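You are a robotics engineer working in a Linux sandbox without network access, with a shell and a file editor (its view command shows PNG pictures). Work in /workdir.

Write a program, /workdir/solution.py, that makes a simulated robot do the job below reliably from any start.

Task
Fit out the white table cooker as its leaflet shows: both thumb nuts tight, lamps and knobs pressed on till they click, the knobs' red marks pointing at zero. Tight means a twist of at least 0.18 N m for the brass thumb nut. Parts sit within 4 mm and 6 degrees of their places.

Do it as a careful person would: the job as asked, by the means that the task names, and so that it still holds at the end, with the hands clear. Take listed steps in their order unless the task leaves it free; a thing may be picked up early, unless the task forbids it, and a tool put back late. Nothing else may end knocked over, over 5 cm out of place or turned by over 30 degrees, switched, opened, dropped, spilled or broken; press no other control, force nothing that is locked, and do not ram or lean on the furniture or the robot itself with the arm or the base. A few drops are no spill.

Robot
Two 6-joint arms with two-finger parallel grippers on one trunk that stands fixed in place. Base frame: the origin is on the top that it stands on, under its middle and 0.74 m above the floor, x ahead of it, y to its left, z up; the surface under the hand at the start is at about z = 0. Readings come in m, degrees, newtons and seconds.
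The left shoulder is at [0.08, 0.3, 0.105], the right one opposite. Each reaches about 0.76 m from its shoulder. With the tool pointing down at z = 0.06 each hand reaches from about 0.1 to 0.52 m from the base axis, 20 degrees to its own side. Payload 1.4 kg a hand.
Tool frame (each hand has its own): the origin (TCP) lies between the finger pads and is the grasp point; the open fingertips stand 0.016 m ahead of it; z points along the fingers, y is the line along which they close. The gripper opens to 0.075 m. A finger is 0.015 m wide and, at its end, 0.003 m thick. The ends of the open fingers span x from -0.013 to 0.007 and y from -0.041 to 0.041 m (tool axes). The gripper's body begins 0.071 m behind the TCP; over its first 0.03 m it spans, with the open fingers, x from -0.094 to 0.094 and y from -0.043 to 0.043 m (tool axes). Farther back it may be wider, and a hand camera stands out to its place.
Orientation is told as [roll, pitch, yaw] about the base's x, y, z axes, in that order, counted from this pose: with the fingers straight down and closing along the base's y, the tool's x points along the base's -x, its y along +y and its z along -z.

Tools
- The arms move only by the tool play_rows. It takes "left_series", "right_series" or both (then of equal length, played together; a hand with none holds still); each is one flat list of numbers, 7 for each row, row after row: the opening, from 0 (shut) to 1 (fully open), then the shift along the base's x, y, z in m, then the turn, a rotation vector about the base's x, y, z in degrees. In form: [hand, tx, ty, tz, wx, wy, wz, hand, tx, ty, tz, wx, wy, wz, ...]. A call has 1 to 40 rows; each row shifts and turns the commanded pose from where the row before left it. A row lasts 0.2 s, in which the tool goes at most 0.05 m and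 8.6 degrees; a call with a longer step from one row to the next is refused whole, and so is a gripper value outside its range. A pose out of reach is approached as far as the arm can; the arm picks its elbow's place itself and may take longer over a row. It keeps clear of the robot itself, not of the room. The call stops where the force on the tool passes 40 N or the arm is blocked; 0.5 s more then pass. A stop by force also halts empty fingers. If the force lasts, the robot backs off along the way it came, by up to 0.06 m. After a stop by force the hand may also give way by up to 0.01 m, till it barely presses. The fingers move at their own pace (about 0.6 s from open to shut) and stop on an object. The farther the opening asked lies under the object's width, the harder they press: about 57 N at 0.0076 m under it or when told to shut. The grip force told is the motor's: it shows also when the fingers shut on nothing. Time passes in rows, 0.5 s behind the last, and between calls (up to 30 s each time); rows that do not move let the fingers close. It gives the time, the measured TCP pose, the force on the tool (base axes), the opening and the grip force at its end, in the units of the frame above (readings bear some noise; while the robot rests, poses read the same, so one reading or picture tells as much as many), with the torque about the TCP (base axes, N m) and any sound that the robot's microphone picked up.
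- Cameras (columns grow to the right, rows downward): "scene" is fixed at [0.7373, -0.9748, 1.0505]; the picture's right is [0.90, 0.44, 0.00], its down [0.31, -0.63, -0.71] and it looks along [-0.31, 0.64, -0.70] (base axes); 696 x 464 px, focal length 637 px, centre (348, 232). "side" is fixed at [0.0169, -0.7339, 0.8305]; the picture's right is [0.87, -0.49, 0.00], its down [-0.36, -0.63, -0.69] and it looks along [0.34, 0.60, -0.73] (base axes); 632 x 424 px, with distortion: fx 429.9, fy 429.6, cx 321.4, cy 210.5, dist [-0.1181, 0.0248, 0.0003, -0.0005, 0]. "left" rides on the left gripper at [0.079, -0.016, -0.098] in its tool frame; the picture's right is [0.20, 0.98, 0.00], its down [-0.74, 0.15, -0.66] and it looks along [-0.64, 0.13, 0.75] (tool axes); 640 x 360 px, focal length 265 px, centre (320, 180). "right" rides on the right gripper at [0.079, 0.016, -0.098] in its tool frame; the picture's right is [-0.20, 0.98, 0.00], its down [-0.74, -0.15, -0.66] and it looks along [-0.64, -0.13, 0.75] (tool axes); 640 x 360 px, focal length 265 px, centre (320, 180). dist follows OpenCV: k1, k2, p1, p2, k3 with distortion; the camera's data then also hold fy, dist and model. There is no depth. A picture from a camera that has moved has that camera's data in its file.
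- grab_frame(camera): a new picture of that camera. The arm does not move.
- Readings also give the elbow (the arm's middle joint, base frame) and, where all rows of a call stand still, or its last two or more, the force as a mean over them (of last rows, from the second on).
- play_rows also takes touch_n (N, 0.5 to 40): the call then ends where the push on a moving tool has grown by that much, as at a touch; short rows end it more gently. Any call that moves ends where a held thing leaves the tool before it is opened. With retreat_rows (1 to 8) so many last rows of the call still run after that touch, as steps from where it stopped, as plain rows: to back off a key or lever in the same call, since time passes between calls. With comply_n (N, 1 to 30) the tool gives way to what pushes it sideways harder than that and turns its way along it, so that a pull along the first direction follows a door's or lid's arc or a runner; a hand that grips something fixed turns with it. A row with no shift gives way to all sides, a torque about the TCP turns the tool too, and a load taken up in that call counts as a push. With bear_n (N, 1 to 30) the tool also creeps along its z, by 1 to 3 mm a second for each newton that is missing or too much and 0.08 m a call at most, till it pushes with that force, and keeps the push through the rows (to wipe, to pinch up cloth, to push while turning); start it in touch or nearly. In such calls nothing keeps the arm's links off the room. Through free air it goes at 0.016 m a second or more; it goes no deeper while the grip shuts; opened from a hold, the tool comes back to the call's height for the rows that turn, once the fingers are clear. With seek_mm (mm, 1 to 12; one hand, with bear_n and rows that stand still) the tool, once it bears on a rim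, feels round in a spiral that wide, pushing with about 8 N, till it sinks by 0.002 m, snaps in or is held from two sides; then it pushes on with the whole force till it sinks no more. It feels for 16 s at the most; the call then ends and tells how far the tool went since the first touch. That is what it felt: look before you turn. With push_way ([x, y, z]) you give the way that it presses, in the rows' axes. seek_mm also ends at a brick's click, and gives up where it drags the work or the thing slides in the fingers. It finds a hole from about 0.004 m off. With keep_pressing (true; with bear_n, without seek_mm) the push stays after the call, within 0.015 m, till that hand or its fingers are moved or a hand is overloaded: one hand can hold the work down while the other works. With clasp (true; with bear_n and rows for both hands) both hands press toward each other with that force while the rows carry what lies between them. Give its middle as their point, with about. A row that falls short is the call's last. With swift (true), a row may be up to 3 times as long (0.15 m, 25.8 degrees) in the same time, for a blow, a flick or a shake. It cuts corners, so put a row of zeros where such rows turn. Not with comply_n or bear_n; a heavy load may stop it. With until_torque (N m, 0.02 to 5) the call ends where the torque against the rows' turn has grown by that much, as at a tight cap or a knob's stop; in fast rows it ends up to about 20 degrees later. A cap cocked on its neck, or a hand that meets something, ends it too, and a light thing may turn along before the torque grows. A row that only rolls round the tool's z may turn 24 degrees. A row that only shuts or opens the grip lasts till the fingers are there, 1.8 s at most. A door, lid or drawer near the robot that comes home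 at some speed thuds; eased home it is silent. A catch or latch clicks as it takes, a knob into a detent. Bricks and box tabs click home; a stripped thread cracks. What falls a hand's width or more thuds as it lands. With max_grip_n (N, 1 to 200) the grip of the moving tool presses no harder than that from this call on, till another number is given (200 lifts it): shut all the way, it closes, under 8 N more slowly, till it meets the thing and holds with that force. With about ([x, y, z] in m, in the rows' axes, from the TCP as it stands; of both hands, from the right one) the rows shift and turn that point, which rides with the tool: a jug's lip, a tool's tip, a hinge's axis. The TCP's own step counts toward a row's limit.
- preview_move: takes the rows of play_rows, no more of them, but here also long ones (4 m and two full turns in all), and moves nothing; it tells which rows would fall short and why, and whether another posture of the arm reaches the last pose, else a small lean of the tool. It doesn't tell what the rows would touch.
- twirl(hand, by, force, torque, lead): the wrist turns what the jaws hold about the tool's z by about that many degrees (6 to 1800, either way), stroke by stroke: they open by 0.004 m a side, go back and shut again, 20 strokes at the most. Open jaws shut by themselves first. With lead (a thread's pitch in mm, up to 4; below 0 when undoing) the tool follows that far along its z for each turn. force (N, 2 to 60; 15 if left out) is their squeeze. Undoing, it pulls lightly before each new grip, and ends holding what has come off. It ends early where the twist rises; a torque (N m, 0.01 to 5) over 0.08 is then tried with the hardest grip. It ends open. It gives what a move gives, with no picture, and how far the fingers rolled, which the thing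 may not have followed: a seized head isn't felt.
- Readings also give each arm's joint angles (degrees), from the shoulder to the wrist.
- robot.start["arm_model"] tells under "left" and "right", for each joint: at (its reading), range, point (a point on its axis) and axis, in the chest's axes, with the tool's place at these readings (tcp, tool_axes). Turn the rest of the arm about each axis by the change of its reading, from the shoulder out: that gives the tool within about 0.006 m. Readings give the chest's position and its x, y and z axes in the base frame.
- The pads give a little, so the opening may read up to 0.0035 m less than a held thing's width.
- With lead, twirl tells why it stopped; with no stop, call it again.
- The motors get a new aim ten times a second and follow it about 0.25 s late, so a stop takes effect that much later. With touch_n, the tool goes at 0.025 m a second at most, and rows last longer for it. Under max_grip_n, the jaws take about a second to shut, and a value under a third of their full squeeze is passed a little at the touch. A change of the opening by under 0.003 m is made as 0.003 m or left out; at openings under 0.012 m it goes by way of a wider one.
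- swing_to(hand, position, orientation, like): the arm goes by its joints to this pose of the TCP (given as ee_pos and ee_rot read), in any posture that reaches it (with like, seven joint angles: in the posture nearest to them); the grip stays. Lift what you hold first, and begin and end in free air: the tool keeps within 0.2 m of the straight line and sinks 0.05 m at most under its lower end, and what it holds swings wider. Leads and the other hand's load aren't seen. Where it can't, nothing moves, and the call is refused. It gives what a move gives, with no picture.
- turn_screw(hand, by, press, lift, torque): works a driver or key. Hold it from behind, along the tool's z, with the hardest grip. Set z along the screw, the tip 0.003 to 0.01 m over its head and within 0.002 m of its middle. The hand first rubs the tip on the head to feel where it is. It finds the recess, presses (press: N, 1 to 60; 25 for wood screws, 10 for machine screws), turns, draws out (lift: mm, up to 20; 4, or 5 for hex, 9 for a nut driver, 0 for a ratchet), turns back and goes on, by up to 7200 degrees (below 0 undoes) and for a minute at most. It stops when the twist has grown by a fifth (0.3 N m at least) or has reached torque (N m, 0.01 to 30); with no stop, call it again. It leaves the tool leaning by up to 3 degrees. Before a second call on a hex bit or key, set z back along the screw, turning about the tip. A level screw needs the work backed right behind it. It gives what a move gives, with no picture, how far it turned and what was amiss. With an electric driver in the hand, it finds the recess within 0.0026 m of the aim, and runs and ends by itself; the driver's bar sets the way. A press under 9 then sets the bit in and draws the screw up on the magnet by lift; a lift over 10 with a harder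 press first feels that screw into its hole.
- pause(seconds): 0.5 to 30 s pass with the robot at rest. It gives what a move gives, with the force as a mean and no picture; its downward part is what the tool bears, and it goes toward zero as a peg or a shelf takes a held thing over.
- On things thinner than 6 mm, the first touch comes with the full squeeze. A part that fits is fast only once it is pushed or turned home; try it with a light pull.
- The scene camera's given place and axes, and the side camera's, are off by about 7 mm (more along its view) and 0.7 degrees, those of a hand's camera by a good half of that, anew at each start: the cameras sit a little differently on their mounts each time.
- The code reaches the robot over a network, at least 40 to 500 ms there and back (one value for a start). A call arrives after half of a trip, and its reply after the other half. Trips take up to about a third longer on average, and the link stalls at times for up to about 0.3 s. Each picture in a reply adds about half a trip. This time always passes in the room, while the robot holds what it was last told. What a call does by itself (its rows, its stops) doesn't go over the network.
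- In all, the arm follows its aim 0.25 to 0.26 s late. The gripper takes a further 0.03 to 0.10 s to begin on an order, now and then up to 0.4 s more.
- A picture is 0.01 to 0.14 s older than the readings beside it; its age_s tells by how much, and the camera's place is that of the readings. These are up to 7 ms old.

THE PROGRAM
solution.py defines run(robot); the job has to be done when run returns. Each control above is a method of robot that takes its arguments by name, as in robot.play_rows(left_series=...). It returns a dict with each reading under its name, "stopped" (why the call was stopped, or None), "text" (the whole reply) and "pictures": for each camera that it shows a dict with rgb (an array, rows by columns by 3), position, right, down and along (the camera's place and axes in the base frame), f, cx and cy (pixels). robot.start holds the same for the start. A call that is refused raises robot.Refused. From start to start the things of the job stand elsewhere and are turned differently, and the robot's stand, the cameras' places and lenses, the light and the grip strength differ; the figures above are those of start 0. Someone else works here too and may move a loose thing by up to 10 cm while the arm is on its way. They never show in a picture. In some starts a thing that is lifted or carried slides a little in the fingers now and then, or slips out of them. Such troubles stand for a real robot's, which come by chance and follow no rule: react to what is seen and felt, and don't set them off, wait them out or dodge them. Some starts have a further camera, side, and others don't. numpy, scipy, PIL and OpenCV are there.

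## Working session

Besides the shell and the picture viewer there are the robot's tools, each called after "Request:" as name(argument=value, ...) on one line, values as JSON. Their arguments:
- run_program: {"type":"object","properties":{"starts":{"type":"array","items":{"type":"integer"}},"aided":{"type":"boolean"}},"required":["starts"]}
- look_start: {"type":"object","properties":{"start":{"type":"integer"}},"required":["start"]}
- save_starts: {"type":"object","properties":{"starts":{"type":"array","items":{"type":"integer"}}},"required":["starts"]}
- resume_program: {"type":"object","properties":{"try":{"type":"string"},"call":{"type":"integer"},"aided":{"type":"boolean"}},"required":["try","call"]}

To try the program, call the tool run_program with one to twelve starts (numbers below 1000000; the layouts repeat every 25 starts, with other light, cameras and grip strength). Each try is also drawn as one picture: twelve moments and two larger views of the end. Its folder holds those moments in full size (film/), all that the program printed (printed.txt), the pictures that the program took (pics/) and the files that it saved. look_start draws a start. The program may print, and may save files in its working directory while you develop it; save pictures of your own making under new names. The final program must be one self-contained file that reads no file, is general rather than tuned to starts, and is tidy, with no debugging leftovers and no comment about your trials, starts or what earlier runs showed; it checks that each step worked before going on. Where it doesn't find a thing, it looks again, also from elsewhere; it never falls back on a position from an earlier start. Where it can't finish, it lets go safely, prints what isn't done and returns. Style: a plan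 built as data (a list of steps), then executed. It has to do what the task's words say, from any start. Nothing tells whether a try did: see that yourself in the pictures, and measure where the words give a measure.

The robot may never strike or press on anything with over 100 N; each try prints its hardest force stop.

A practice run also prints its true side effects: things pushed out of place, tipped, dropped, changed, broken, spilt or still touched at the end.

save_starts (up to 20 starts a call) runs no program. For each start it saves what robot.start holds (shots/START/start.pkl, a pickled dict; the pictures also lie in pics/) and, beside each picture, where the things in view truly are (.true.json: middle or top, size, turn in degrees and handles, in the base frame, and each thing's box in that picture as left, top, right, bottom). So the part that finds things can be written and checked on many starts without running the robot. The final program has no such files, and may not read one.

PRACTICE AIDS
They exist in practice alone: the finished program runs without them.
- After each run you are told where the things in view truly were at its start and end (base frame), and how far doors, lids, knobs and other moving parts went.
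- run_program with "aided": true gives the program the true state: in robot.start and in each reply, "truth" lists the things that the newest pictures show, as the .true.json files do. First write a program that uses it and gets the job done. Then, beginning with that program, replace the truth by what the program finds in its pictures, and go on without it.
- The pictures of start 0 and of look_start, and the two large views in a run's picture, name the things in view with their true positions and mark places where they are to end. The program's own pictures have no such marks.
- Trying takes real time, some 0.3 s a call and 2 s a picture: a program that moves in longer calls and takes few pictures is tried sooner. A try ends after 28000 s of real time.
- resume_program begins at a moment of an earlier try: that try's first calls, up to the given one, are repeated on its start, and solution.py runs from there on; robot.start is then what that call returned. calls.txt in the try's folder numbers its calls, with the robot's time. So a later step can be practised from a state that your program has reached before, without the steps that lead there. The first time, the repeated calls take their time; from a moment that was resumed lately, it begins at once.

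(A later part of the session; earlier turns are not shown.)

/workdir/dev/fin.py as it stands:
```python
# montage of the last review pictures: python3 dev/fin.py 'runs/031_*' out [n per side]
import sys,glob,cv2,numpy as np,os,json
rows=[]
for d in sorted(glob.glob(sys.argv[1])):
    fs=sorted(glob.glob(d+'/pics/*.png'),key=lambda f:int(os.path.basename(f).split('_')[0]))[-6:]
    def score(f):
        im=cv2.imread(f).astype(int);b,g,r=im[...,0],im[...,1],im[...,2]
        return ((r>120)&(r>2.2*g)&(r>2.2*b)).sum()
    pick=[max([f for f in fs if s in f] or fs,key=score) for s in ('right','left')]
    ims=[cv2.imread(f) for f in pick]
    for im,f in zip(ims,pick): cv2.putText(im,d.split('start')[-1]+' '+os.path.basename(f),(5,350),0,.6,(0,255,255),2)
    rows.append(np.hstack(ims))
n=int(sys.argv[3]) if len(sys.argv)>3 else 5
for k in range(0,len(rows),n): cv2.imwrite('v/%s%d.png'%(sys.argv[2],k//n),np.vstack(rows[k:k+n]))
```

Request:
run_program(starts=[187,188,189,190,191,192,193])

```text
start 187: the program ran to its end; ended at 1791 s after 871 calls; force stops 0; side effects: none; picture: runs/036_start187/film.png
truly, at the start (base frame, m): table cooker pan middle [0.326, -0.01, 0.027], turned 90.0 degrees; support spring middle [0.353, -0.327, 0.018], turned 10.0 degrees; support spring middle [0.493, -0.379, 0.007], turned 88.0 degrees; support spring middle [0.43, -0.228, 0.007], turned -1.0 degrees; cooker element middle [0.229, -0.345, 0.023], turned 180.0 degrees; energy regulator middle [0.45, 0.43, 0.032], turned -176.0 degrees; support spring middle [0.349, -0.406, 0.018], turned -146.0 degrees; support spring middle [0.484, -0.413, 0.01], turned -98.0 degrees; support spring middle [0.442, -0.403, 0.018], turned -174.0 degrees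; cooker element middle [0.229, 0.33, 0.023], turned 180.0 degrees; energy regulator middle [0.487, 0.319, 0.029], turned -107.0 degrees; porcelain terminal block middle [0.456, 0.254, 0.018], turned 90.0 degrees; suppressor capacitor middle [0.292, 0.451, 0.008], turned 170.0 degrees; control panel middle [0.131, -0.01, 0.026], turned 90.0 degrees; brass thumb nut middle [0.399, 0.251, 0.015], turned 14.0 degrees; control knob middle [0.381, 0.354, 0.017], turned 90.0 degrees
truly, at the end (base frame, m): table cooker pan middle [0.326, -0.01, 0.027], turned 90.0 degrees; support spring middle [0.285, 0.132, 0.018], turned 37.0 degrees; support spring middle [0.363, -0.108, 0.018], turned 112.0 degrees; cooker element middle [0.299, -0.109, 0.043], turned 180.0 degrees; energy regulator middle [0.431, -0.109, 0.032], turned 90.0 degrees; support spring middle [0.285, 0.042, 0.018], turned 13.0 degrees; support spring middle [0.285, -0.063, 0.018], turned -23.0 degrees; support spring middle [0.363, 0.088, 0.018], turned 56.0 degrees; cooker element middle [0.3, 0.087, 0.043], turned 178.0 degrees; energy regulator middle [0.433, 0.089, 0.032], turned 90.0 degrees; porcelain terminal block middle [0.213, -0.01, 0.018], turned -90.0 degrees; suppressor capacitor middle [0.391, -0.01, 0.019], turned 90.0 degrees; control panel middle [0.432, -0.011, 0.037], turned 90.0 degrees; brass thumb nut middle [0.432, -0.176, 0.046], turned 78.0 degrees; control knob middle [0.431, -0.109, 0.052], turned 90.0 degrees; orange pilot lamp middle [0.432, -0.039, 0.036], turned -43.0 degrees
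fit left regulator: the fingers do not get down round the energy regulator
fit left regulator: the part does not go into its place

start 188: the program ran to its end; ended at 849 s after 385 calls; force stops 0; side effects: none; picture: runs/036_start188/film.png
truly, at the start (base frame, m): table cooker pan middle [0.326, -0.01, 0.027], turned 90.0 degrees; support spring middle [0.417, -0.335, 0.018], turned 95.0 degrees; support spring middle [0.439, -0.224, 0.007], turned 175.0 degrees; support spring middle [0.355, -0.353, 0.018], turned -75.0 degrees; cooker element middle [0.229, -0.345, 0.023], turned 180.0 degrees; energy regulator middle [0.449, 0.402, 0.032], turned 90.0 degrees; support spring middle [0.366, -0.315, 0.018], turned 17.0 degrees; support spring middle [0.445, -0.385, 0.018], turned -160.0 degrees; support spring middle [0.486, -0.295, 0.01], turned -72.0 degrees; cooker element middle [0.229, 0.33, 0.023], turned 180.0 degrees; energy regulator middle [0.449, 0.328, 0.032], turned 90.0 degrees; porcelain terminal block middle [0.464, 0.275, 0.018], turned -166.0 degrees; suppressor capacitor middle [0.482, 0.215, 0.011], turned 0.0 degrees; control panel middle [0.131, -0.01, 0.026], turned 90.0 degrees; brass thumb nut middle [0.359, 0.244, 0.015], turned -90.0 degrees; control knob middle [0.396, 0.345, 0.017], turned -83.0 degrees
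truly, at the end (base frame, m): table cooker pan middle [0.326, -0.01, 0.027], turned 90.0 degrees; support spring middle [0.363, 0.088, 0.018], turned -91.0 degrees; support spring middle [0.363, -0.108, 0.018], turned -92.0 degrees; cooker element middle [0.298, -0.109, 0.043], turned -180.0 degrees; energy regulator middle [0.432, 0.088, 0.032], turned 91.0 degrees; support spring middle [0.285, 0.133, 0.018], turned -115.0 degrees; support spring middle [0.285, 0.043, 0.018], turned 25.0 degrees; cooker element middle [0.238, 0.333, 0.023], turned 136.0 degrees; energy regulator middle [0.433, -0.109, 0.032], turned 90.0 degrees; porcelain terminal block middle [0.214, -0.01, 0.018], turned 90.0 degrees; suppressor capacitor middle [0.392, -0.01, 0.019], turned -90.0 degrees; control panel middle [0.131, -0.01, 0.026], turned 90.0 degrees; brass thumb nut middle [0.359, 0.244, 0.015], turned -90.0 degrees; control knob middle [0.396, 0.345, 0.017], turned -83.0 degrees; orange pilot lamp middle [0.447, -0.275, 0.025], turned -90.0 degrees; brass thumb nut middle [0.359, 0.298, 0.015], turned -90.0 degrees
fit spring 6: the support spring lay otherwise than it had seemed
fit left element: there is no free way for the arm
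fit left element: there is no free way for the arm
fit left element: there is no free way for the arm
fit left element: there is no free way for the arm
fit left element: there is no free way for the arm
fit left element: there is no free way for the arm
fit left element: there is no free way for the arm
fit left element: there is no free way for the arm
fit left element: there is no free way for the arm
fit left element: there is no free way for the arm
fit left element: there is no free way for the arm
fit left element: there is no free way for the arm
not done: fit left element
not done: review the fitted parts
not done: fit control panel
not done: fit right thumb nut
not done: run down right thumb nut
not done: tighten right thumb nut
not done: fit left thumb nut
not done: run down left thumb nut
not done: tighten left thumb nut
not done: fit orange lamp
not done: press orange lamp
not done: fit red lamp
not done: press red lamp
not done: fit right knob
not done: press right knob
not done: point right knob
not done: fit left knob
not done: press left knob
not done: point left knob
not done: review the fitted parts

start 189: the program ran to its end; ended at 1711 s after 808 calls; force stops 0; side effects: none; picture: runs/036_start189/film.png
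truly, at the start (base frame, m): table cooker pan middle [0.326, -0.01, 0.027], turned 90.0 degrees; support spring middle [0.361, -0.455, 0.01], turned 89.0 degrees; support spring middle [0.493, -0.316, 0.007], turned 90.0 degrees; support spring middle [0.394, -0.388, 0.018], turned -104.0 degrees; cooker element middle [0.229, -0.345, 0.023], turned 180.0 degrees; energy regulator middle [0.486, 0.396, 0.029], turned -103.0 degrees; support spring middle [0.407, -0.444, 0.018], turned -131.0 degrees; support spring middle [0.43, -0.355, 0.018], turned 57.0 degrees; support spring middle [0.349, -0.235, 0.01], turned 87.0 degrees; cooker element middle [0.23, 0.33, 0.023], turned -178.0 degrees; energy regulator middle [0.45, 0.336, 0.032], turned 92.0 degrees; porcelain terminal block middle [0.46, 0.262, 0.018], turned 92.0 degrees; suppressor capacitor middle [0.403, 0.278, 0.019], turned 173.0 degrees; control panel middle [0.129, -0.004, 0.026], turned 92.0 degrees; brass thumb nut middle [0.424, 0.224, 0.01], turned -111.0 degrees; control knob middle [0.381, 0.359, 0.017], turned 92.0 degrees
truly, at the end (base frame, m): table cooker pan middle [0.326, -0.01, 0.027], turned 90.0 degrees; cooker element middle [0.3, -0.108, 0.043], turned -180.0 degrees; support spring middle [0.286, -0.154, 0.018], turned 76.0 degrees; cooker element middle [0.299, 0.087, 0.043], turned -179.0 degrees; energy regulator middle [0.433, -0.109, 0.032], turned 90.0 degrees; porcelain terminal block middle [0.215, -0.01, 0.018], turned -90.0 degrees; suppressor capacitor middle [0.392, -0.01, 0.019], turned 91.0 degrees; control panel middle [0.432, -0.01, 0.037], turned 90.0 degrees; brass thumb nut middle [0.432, 0.156, 0.046], turned -163.0 degrees; control knob middle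 [0.433, -0.109, 0.052], turned 90.0 degrees; orange pilot lamp middle [0.432, -0.038, 0.036], turned 168.0 degrees; brass thumb nut middle [0.432, -0.176, 0.046], turned 89.0 degrees; control knob middle [0.432, 0.089, 0.052], turned 88.0 degrees; red pilot lamp middle [0.432, 0.018, 0.036], turned 81.0 degrees; spring peg board middle [0.301, -0.345, 0.014], turned 90.0 degrees; cooker parts board middle [0.302, 0.333, 0.004], turned 92.0 degrees
fit spring 6: the support spring lay otherwise than it had seemed

start 190: the program ran to its end; ended at 1898 s after 836 calls; force stops 0; side effects: none; picture: runs/036_start190/film.png
truly, at the start (base frame, m): table cooker pan middle [0.349, -0.008, 0.027], turned 89.0 degrees; support spring middle [0.385, -0.361, 0.018], turned -95.0 degrees; support spring middle [0.415, -0.307, 0.018], turned 137.0 degrees; support spring middle [0.445, -0.465, 0.007], turned 179.0 degrees; cooker element middle [0.229, -0.345, 0.023], turned 180.0 degrees; energy regulator middle [0.439, 0.382, 0.032], turned 2.0 degrees; support spring middle [0.387, -0.235, 0.01], turned -172.0 degrees; support spring middle [0.485, -0.36, 0.01], turned 73.0 degrees; support spring middle [0.402, -0.462, 0.007], turned 0.0 degrees; cooker element middle [0.229, 0.33, 0.023], turned 180.0 degrees; energy regulator middle [0.449, 0.328, 0.032], turned 90.0 degrees; porcelain terminal block middle [0.481, 0.261, 0.017], turned -123.0 degrees; suppressor capacitor middle [0.493, 0.393, 0.008], turned -134.0 degrees; control panel middle [0.14, 0.0, 0.026], turned 90.0 degrees; brass thumb nut middle [0.359, 0.244, 0.015], turned -90.0 degrees; control knob middle [0.381, 0.354, 0.017], turned 90.0 degrees
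truly, at the end (base frame, m): table cooker pan middle [0.349, -0.008, 0.027], turned 89.0 degrees; support spring middle [0.388, 0.089, 0.018], turned -9.0 degrees; support spring middle [0.309, 0.045, 0.018], turned -23.0 degrees; support spring middle [0.386, -0.106, 0.018], turned -18.0 degrees; cooker element middle [0.322, -0.104, 0.043], turned 180.0 degrees; energy regulator middle [0.456, 0.089, 0.032], turned 87.0 degrees; support spring middle [0.309, -0.059, 0.018], turned 4.0 degrees; support spring middle [0.307, -0.15, 0.018], turned 82.0 degrees; cooker element middle [0.324, 0.091, 0.043], turned -180.0 degrees; energy regulator middle [0.454, -0.107, 0.032], turned 89.0 degrees; porcelain terminal block middle [0.236, -0.006, 0.018], turned 89.0 degrees; suppressor capacitor middle [0.414, -0.008, 0.019], turned -91.0 degrees; control panel middle [0.455, -0.009, 0.037], turned 89.0 degrees; brass thumb nut middle [0.453, -0.175, 0.046], turned 108.0 degrees; control knob middle [0.454, -0.107, 0.052], turned 91.0 degrees; orange pilot lamp middle [0.455, -0.037, 0.036], turned -60.0 degrees
there is no free way for the arm
fit right element: the right arm was stopped: stopped in row 3 (right hand): the held thing left the tool; the commanded pose is now the measured one
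the element has slipped out of the right hand

start 191: the program ran to its end; ended at 1595 s after 805 calls; force stops 0; side effects: none; picture: runs/036_start191/film.png
truly, at the start (base frame, m): table cooker pan middle [0.341, -0.003, 0.027], turned 93.0 degrees; support spring middle [0.411, -0.308, 0.018], turned 165.0 degrees; support spring middle [0.406, -0.421, 0.018], turned 138.0 degrees; support spring middle [0.359, -0.351, 0.018], turned 52.0 degrees; cooker element middle [0.229, -0.345, 0.023], turned 180.0 degrees; energy regulator middle [0.462, 0.424, 0.032], turned 15.0 degrees; support spring middle [0.458, -0.408, 0.018], turned -159.0 degrees; support spring middle [0.361, -0.454, 0.01], turned 90.0 degrees; support spring middle [0.486, -0.276, 0.01], turned -38.0 degrees; cooker element middle [0.229, 0.33, 0.023], turned 180.0 degrees; energy regulator middle [0.47, 0.349, 0.032], turned -176.0 degrees; porcelain terminal block middle [0.407, 0.308, 0.018], turned -179.0 degrees; suppressor capacitor middle [0.407, 0.248, 0.019], turned 90.0 degrees; control panel middle [0.131, -0.01, 0.026], turned 90.0 degrees; brass thumb nut middle [0.359, 0.244, 0.015], turned -90.0 degrees; control knob middle [0.381, 0.354, 0.017], turned 90.0 degrees
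truly, at the end (base frame, m): table cooker pan middle [0.341, -0.003, 0.027], turned 93.0 degrees; support spring middle [0.373, 0.096, 0.018], turned -60.0 degrees; support spring middle [0.305, -0.059, 0.018], turned -70.0 degrees; support spring middle [0.298, 0.046, 0.018], turned -95.0 degrees; cooker element middle [0.321, -0.104, 0.043], turned -176.0 degrees; energy regulator middle [0.441, 0.101, 0.032], turned 93.0 degrees; support spring middle [0.309, -0.149, 0.018], turned -91.0 degrees; support spring middle [0.385, -0.099, 0.018], turned 172.0 degrees; support spring middle [0.292, 0.138, 0.018], turned 52.0 degrees; cooker element middle [0.309, 0.093, 0.043], turned -178.0 degrees; energy regulator middle [0.454, -0.095, 0.032], turned 93.0 degrees; porcelain terminal block middle [0.229, -0.009, 0.018], turned 93.0 degrees; suppressor capacitor middle [0.407, 0.001, 0.019], turned 91.0 degrees; control panel middle [0.447, 0.003, 0.037], turned 93.0 degrees; brass thumb nut middle [0.457, -0.163, 0.046], turned 125.0 degrees; control knob middle [0.454, -0.095, 0.052], turned 94.0 degrees
fit spring 2: the support spring was not where it had been
fit left regulator: the fingers do not get down round the energy regulator
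tighten left thumb nut: the nut still turns
fit red lamp: the fingers do not get down round the red lamp

start 192: the program ran to its end; ended at 2110 s after 889 calls; force stops 0; side effects: none; picture: runs/036_start192/film.png
truly, at the start (base frame, m): table cooker pan middle [0.35, 0.001, 0.027], turned 90.0 degrees; support spring middle [0.493, -0.287, 0.007], turned -94.0 degrees; support spring middle [0.492, -0.346, 0.007], turned -90.0 degrees; support spring middle [0.37, -0.315, 0.018], turned 100.0 degrees; cooker element middle [0.229, -0.345, 0.023], turned 180.0 degrees; energy regulator middle [0.461, 0.447, 0.029], turned 73.0 degrees; support spring middle [0.49, -0.447, 0.007], turned 68.0 degrees; support spring middle [0.347, -0.273, 0.018], turned -23.0 degrees; support spring middle [0.354, -0.352, 0.018], turned 47.0 degrees; cooker element middle [0.229, 0.33, 0.023], turned 180.0 degrees; energy regulator middle [0.485, 0.37, 0.03], turned -54.0 degrees; porcelain terminal block middle [0.459, 0.293, 0.018], turned 136.0 degrees; suppressor capacitor middle [0.407, 0.248, 0.019], turned 90.0 degrees; control panel middle [0.134, -0.031, 0.026], turned 98.0 degrees; brass thumb nut middle [0.359, 0.244, 0.015], turned -90.0 degrees; control knob middle [0.381, 0.354, 0.017], turned 90.0 degrees
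truly, at the end (base frame, m): table cooker pan middle [0.35, 0.001, 0.027], turned 90.0 degrees; support spring middle [0.31, -0.054, 0.018], turned -22.0 degrees; cooker element middle [0.323, -0.098, 0.043], turned -179.0 degrees; energy regulator middle [0.455, 0.099, 0.032], turned 90.0 degrees; support spring middle [0.388, -0.097, 0.018], turned 53.0 degrees; support spring middle [0.309, 0.144, 0.018], turned 145.0 degrees; cooker element middle [0.323, 0.097, 0.043], turned 178.0 degrees; energy regulator middle [0.457, -0.098, 0.032], turned 90.0 degrees; porcelain terminal block middle [0.238, 0.001, 0.018], turned 90.0 degrees; suppressor capacitor middle [0.415, 0.001, 0.019], turned -91.0 degrees; control panel middle [0.456, 0.0, 0.037], turned 90.0 degrees; brass thumb nut middle [0.457, -0.165, 0.046], turned 14.0 degrees; control knob middle [0.457, -0.098, 0.052], turned 90.0 degrees; orange pilot lamp middle [0.457, -0.028, 0.036], turned 92.0 degrees; brass thumb nut middle [0.455, 0.167, 0.046], turned -143.0 degrees; control knob middle [0.455, 0.099, 0.052], turned 90.0 degrees
fit spring 4: the support spring lay otherwise than it had seemed
fit spring 5: the support spring lay otherwise than it had seemed
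fit spring 6: the support spring was not where it had been
fit spring 6: the support spring lay otherwise than it had seemed
fit orange lamp: the fingers do not get down round the orange lamp

start 193: the program ran to its end; ended at 2306 s after 1157 calls; force stops 0; side effects: none; picture: runs/036_start193/film.png
truly, at the start (base frame, m): table cooker pan middle [0.326, -0.01, 0.027], turned 90.0 degrees; support spring middle [0.469, -0.226, 0.007], turned -180.0 degrees; support spring middle [0.434, -0.343, 0.018], turned -178.0 degrees; support spring middle [0.354, -0.361, 0.018], turned 54.0 degrees; cooker element middle [0.229, -0.345, 0.023], turned 180.0 degrees; energy regulator middle [0.449, 0.402, 0.032], turned 90.0 degrees; support spring middle [0.326, -0.452, 0.01], turned 156.0 degrees; support spring middle [0.274, -0.452, 0.01], turned 61.0 degrees; support spring middle [0.396, -0.415, 0.018], turned 94.0 degrees; cooker element middle [0.229, 0.33, 0.023], turned 180.0 degrees; energy regulator middle [0.465, 0.298, 0.032], turned -1.0 degrees; porcelain terminal block middle [0.425, 0.239, 0.018], turned -133.0 degrees; suppressor capacitor middle [0.472, 0.444, 0.011], turned -178.0 degrees; control panel middle [0.131, -0.01, 0.026], turned 90.0 degrees; brass thumb nut middle [0.359, 0.244, 0.015], turned -90.0 degrees; control knob middle [0.381, 0.354, 0.017], turned 90.0 degrees
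truly, at the end (base frame, m): table cooker pan middle [0.326, -0.01, 0.027], turned 90.0 degrees; support spring middle [0.364, -0.108, 0.018], turned 128.0 degrees; support spring middle [0.285, 0.132, 0.018], turned -171.0 degrees; support spring middle [0.286, 0.043, 0.018], turned 172.0 degrees; cooker element middle [0.299, -0.108, 0.043], turned -180.0 degrees; energy regulator middle [0.432, 0.089, 0.032], turned 90.0 degrees; support spring middle [0.286, -0.153, 0.018], turned -23.0 degrees; support spring middle [0.286, -0.062, 0.018], turned 159.0 degrees; support spring middle [0.365, 0.087, 0.018], turned 8.0 degrees; cooker element middle [0.299, 0.088, 0.043], turned 179.0 degrees; energy regulator middle [0.433, -0.109, 0.032], turned 90.0 degrees; porcelain terminal block middle [0.214, -0.011, 0.018], turned 90.0 degrees; suppressor capacitor middle [0.392, -0.01, 0.019], turned 90.0 degrees; control panel middle [0.432, -0.009, 0.037], turned 90.0 degrees; brass thumb nut middle [0.432, -0.176, 0.046], turned -105.0 degrees; control knob middle [0.432, 0.089, 0.052], turned 90.0 degrees
fit spring 6: the support spring lay otherwise than it had seemed
fit terminal block: the part does not go into its place
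fit right regulator: the part does not go into its place
fit right knob: the part does not go into its place
```

```bash
cd /workdir; cmp solution.py runs/036_start187/solution.py && echo same; timeout 40 python3 dev/fin.py 'runs/036_*' fin 7; grep -c "not done" runs/036_*/printed.txt; grep -h "left the tool" runs/034_start18[456]/printed.txt runs/036_*/printed.txt | cut -c1-60
```

```text
same
runs/036_start187/printed.txt:0
runs/036_start188/printed.txt:20
runs/036_start189/printed.txt:0
runs/036_start190/printed.txt:0
runs/036_start191/printed.txt:0
runs/036_start192/printed.txt:0
runs/036_start193/printed.txt:0
fit right element: the right arm was stopped: stopped in row
fit right element: the right arm was stopped: stopped in row
```

View /workdir/v/fin0.png

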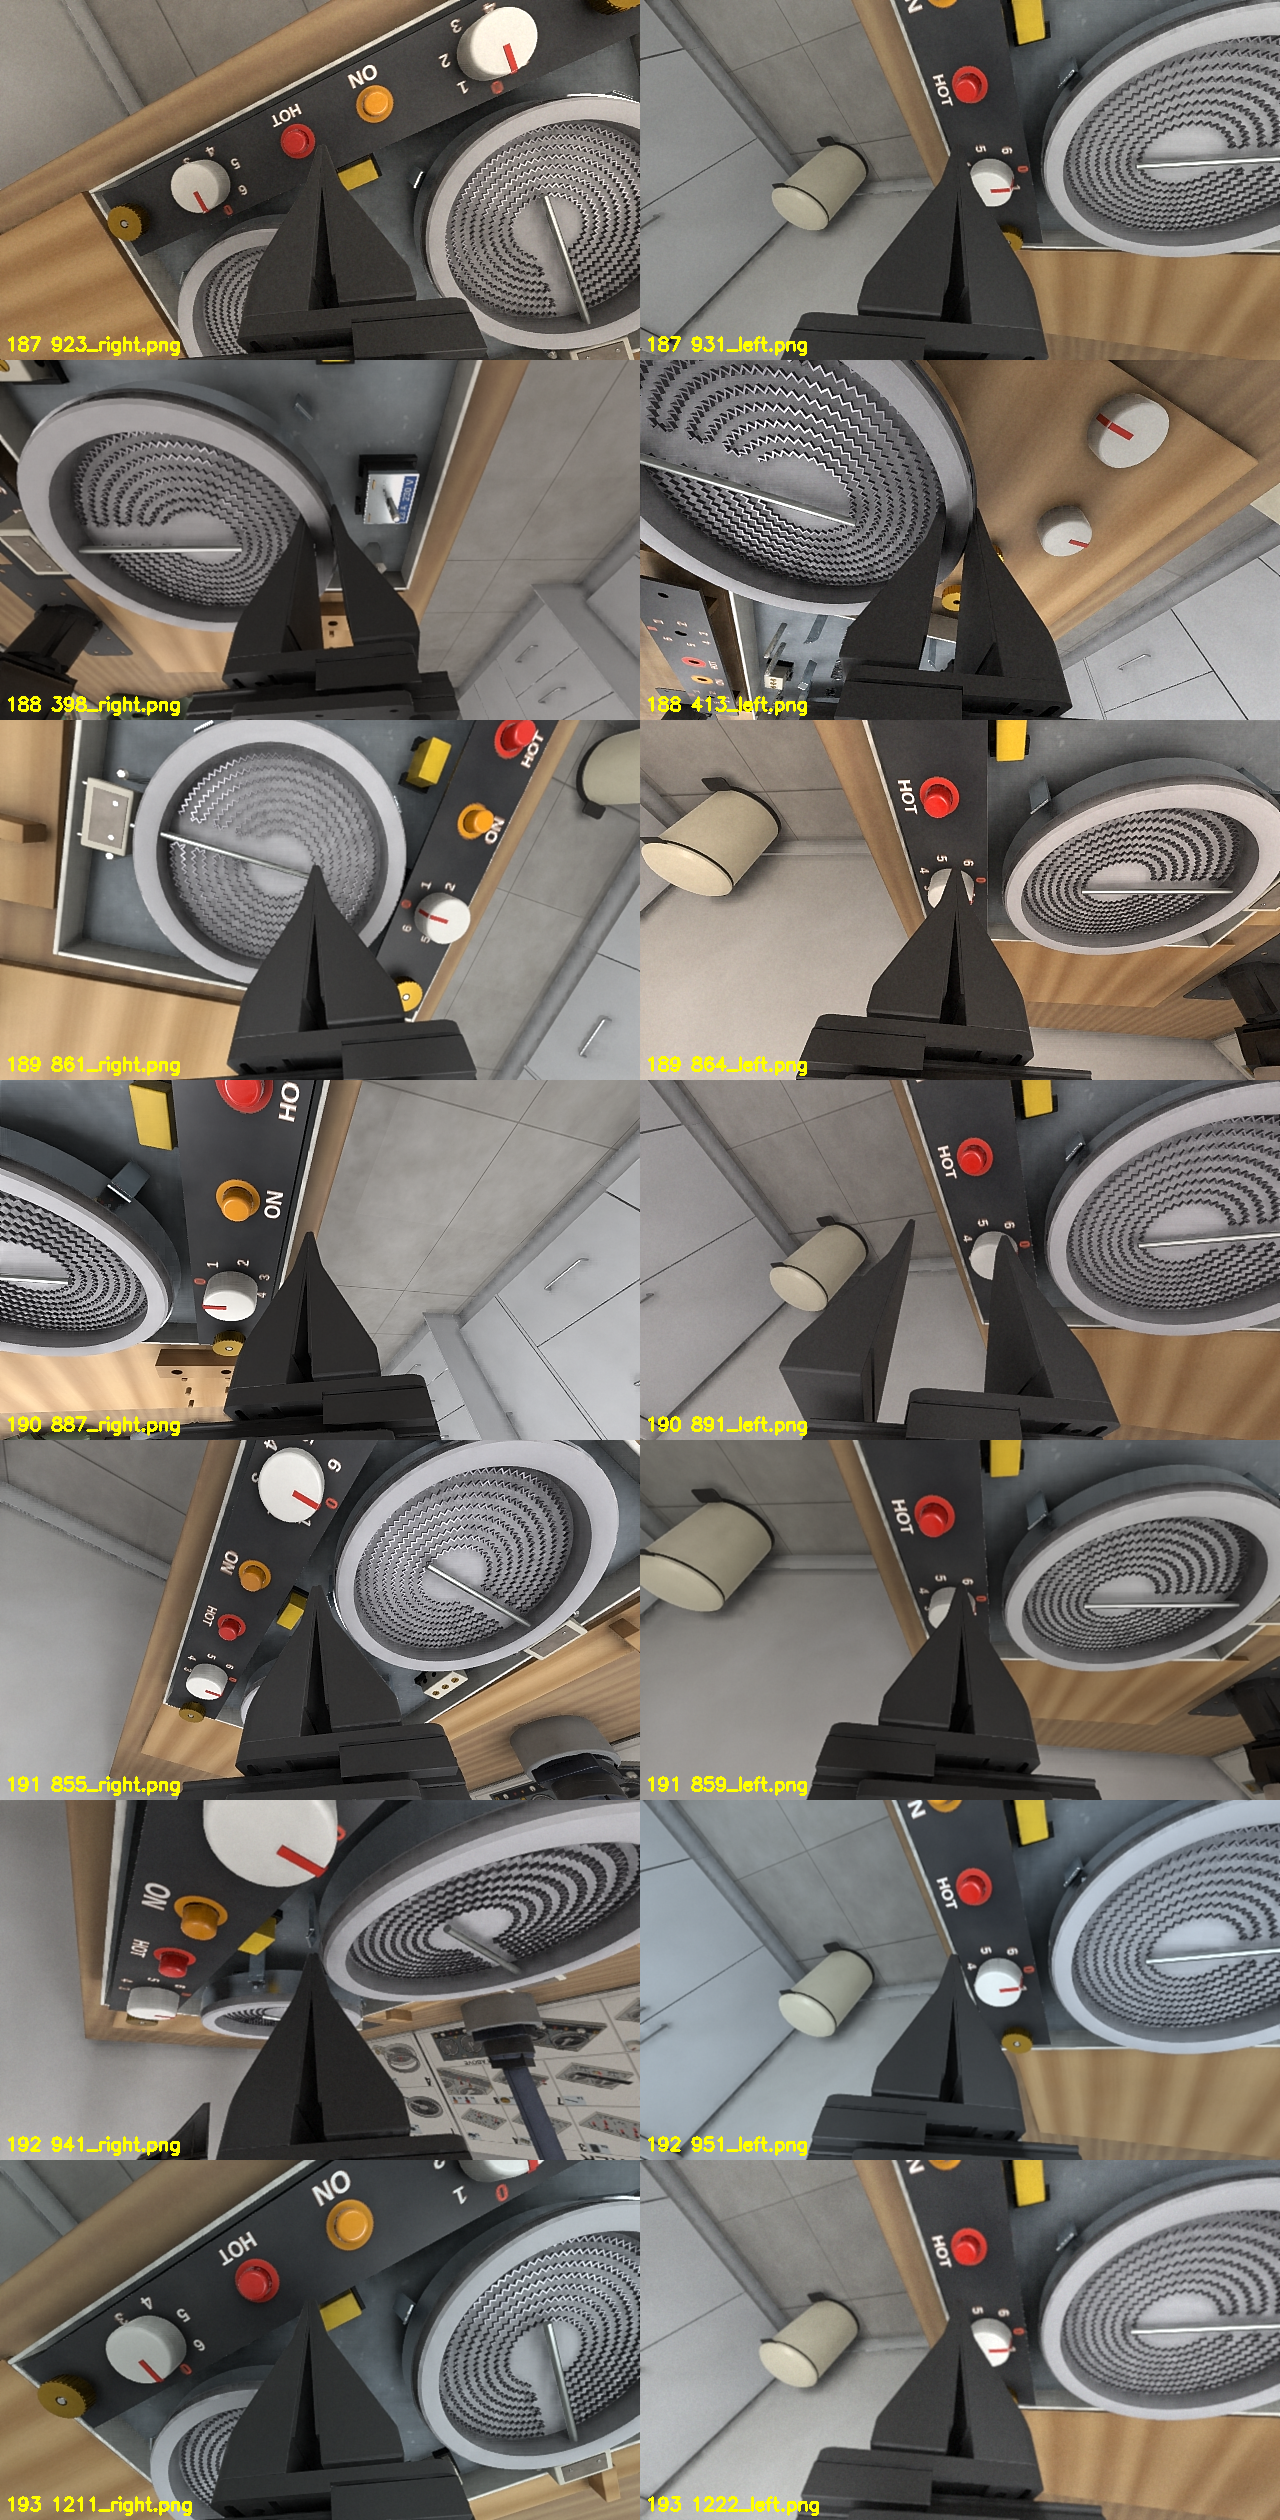

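View /workdir/runs/036_start188/film.png

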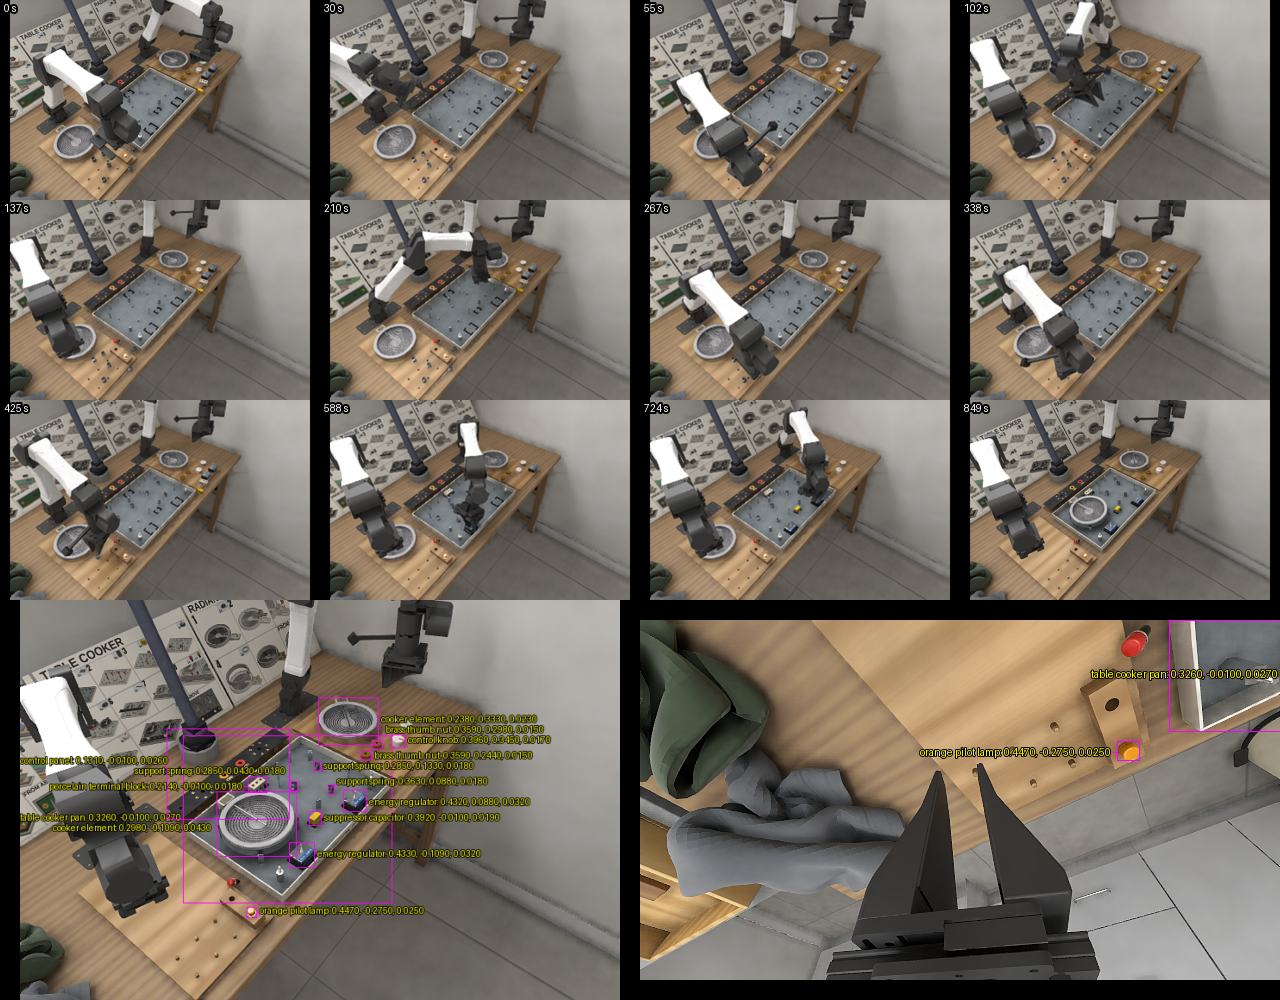

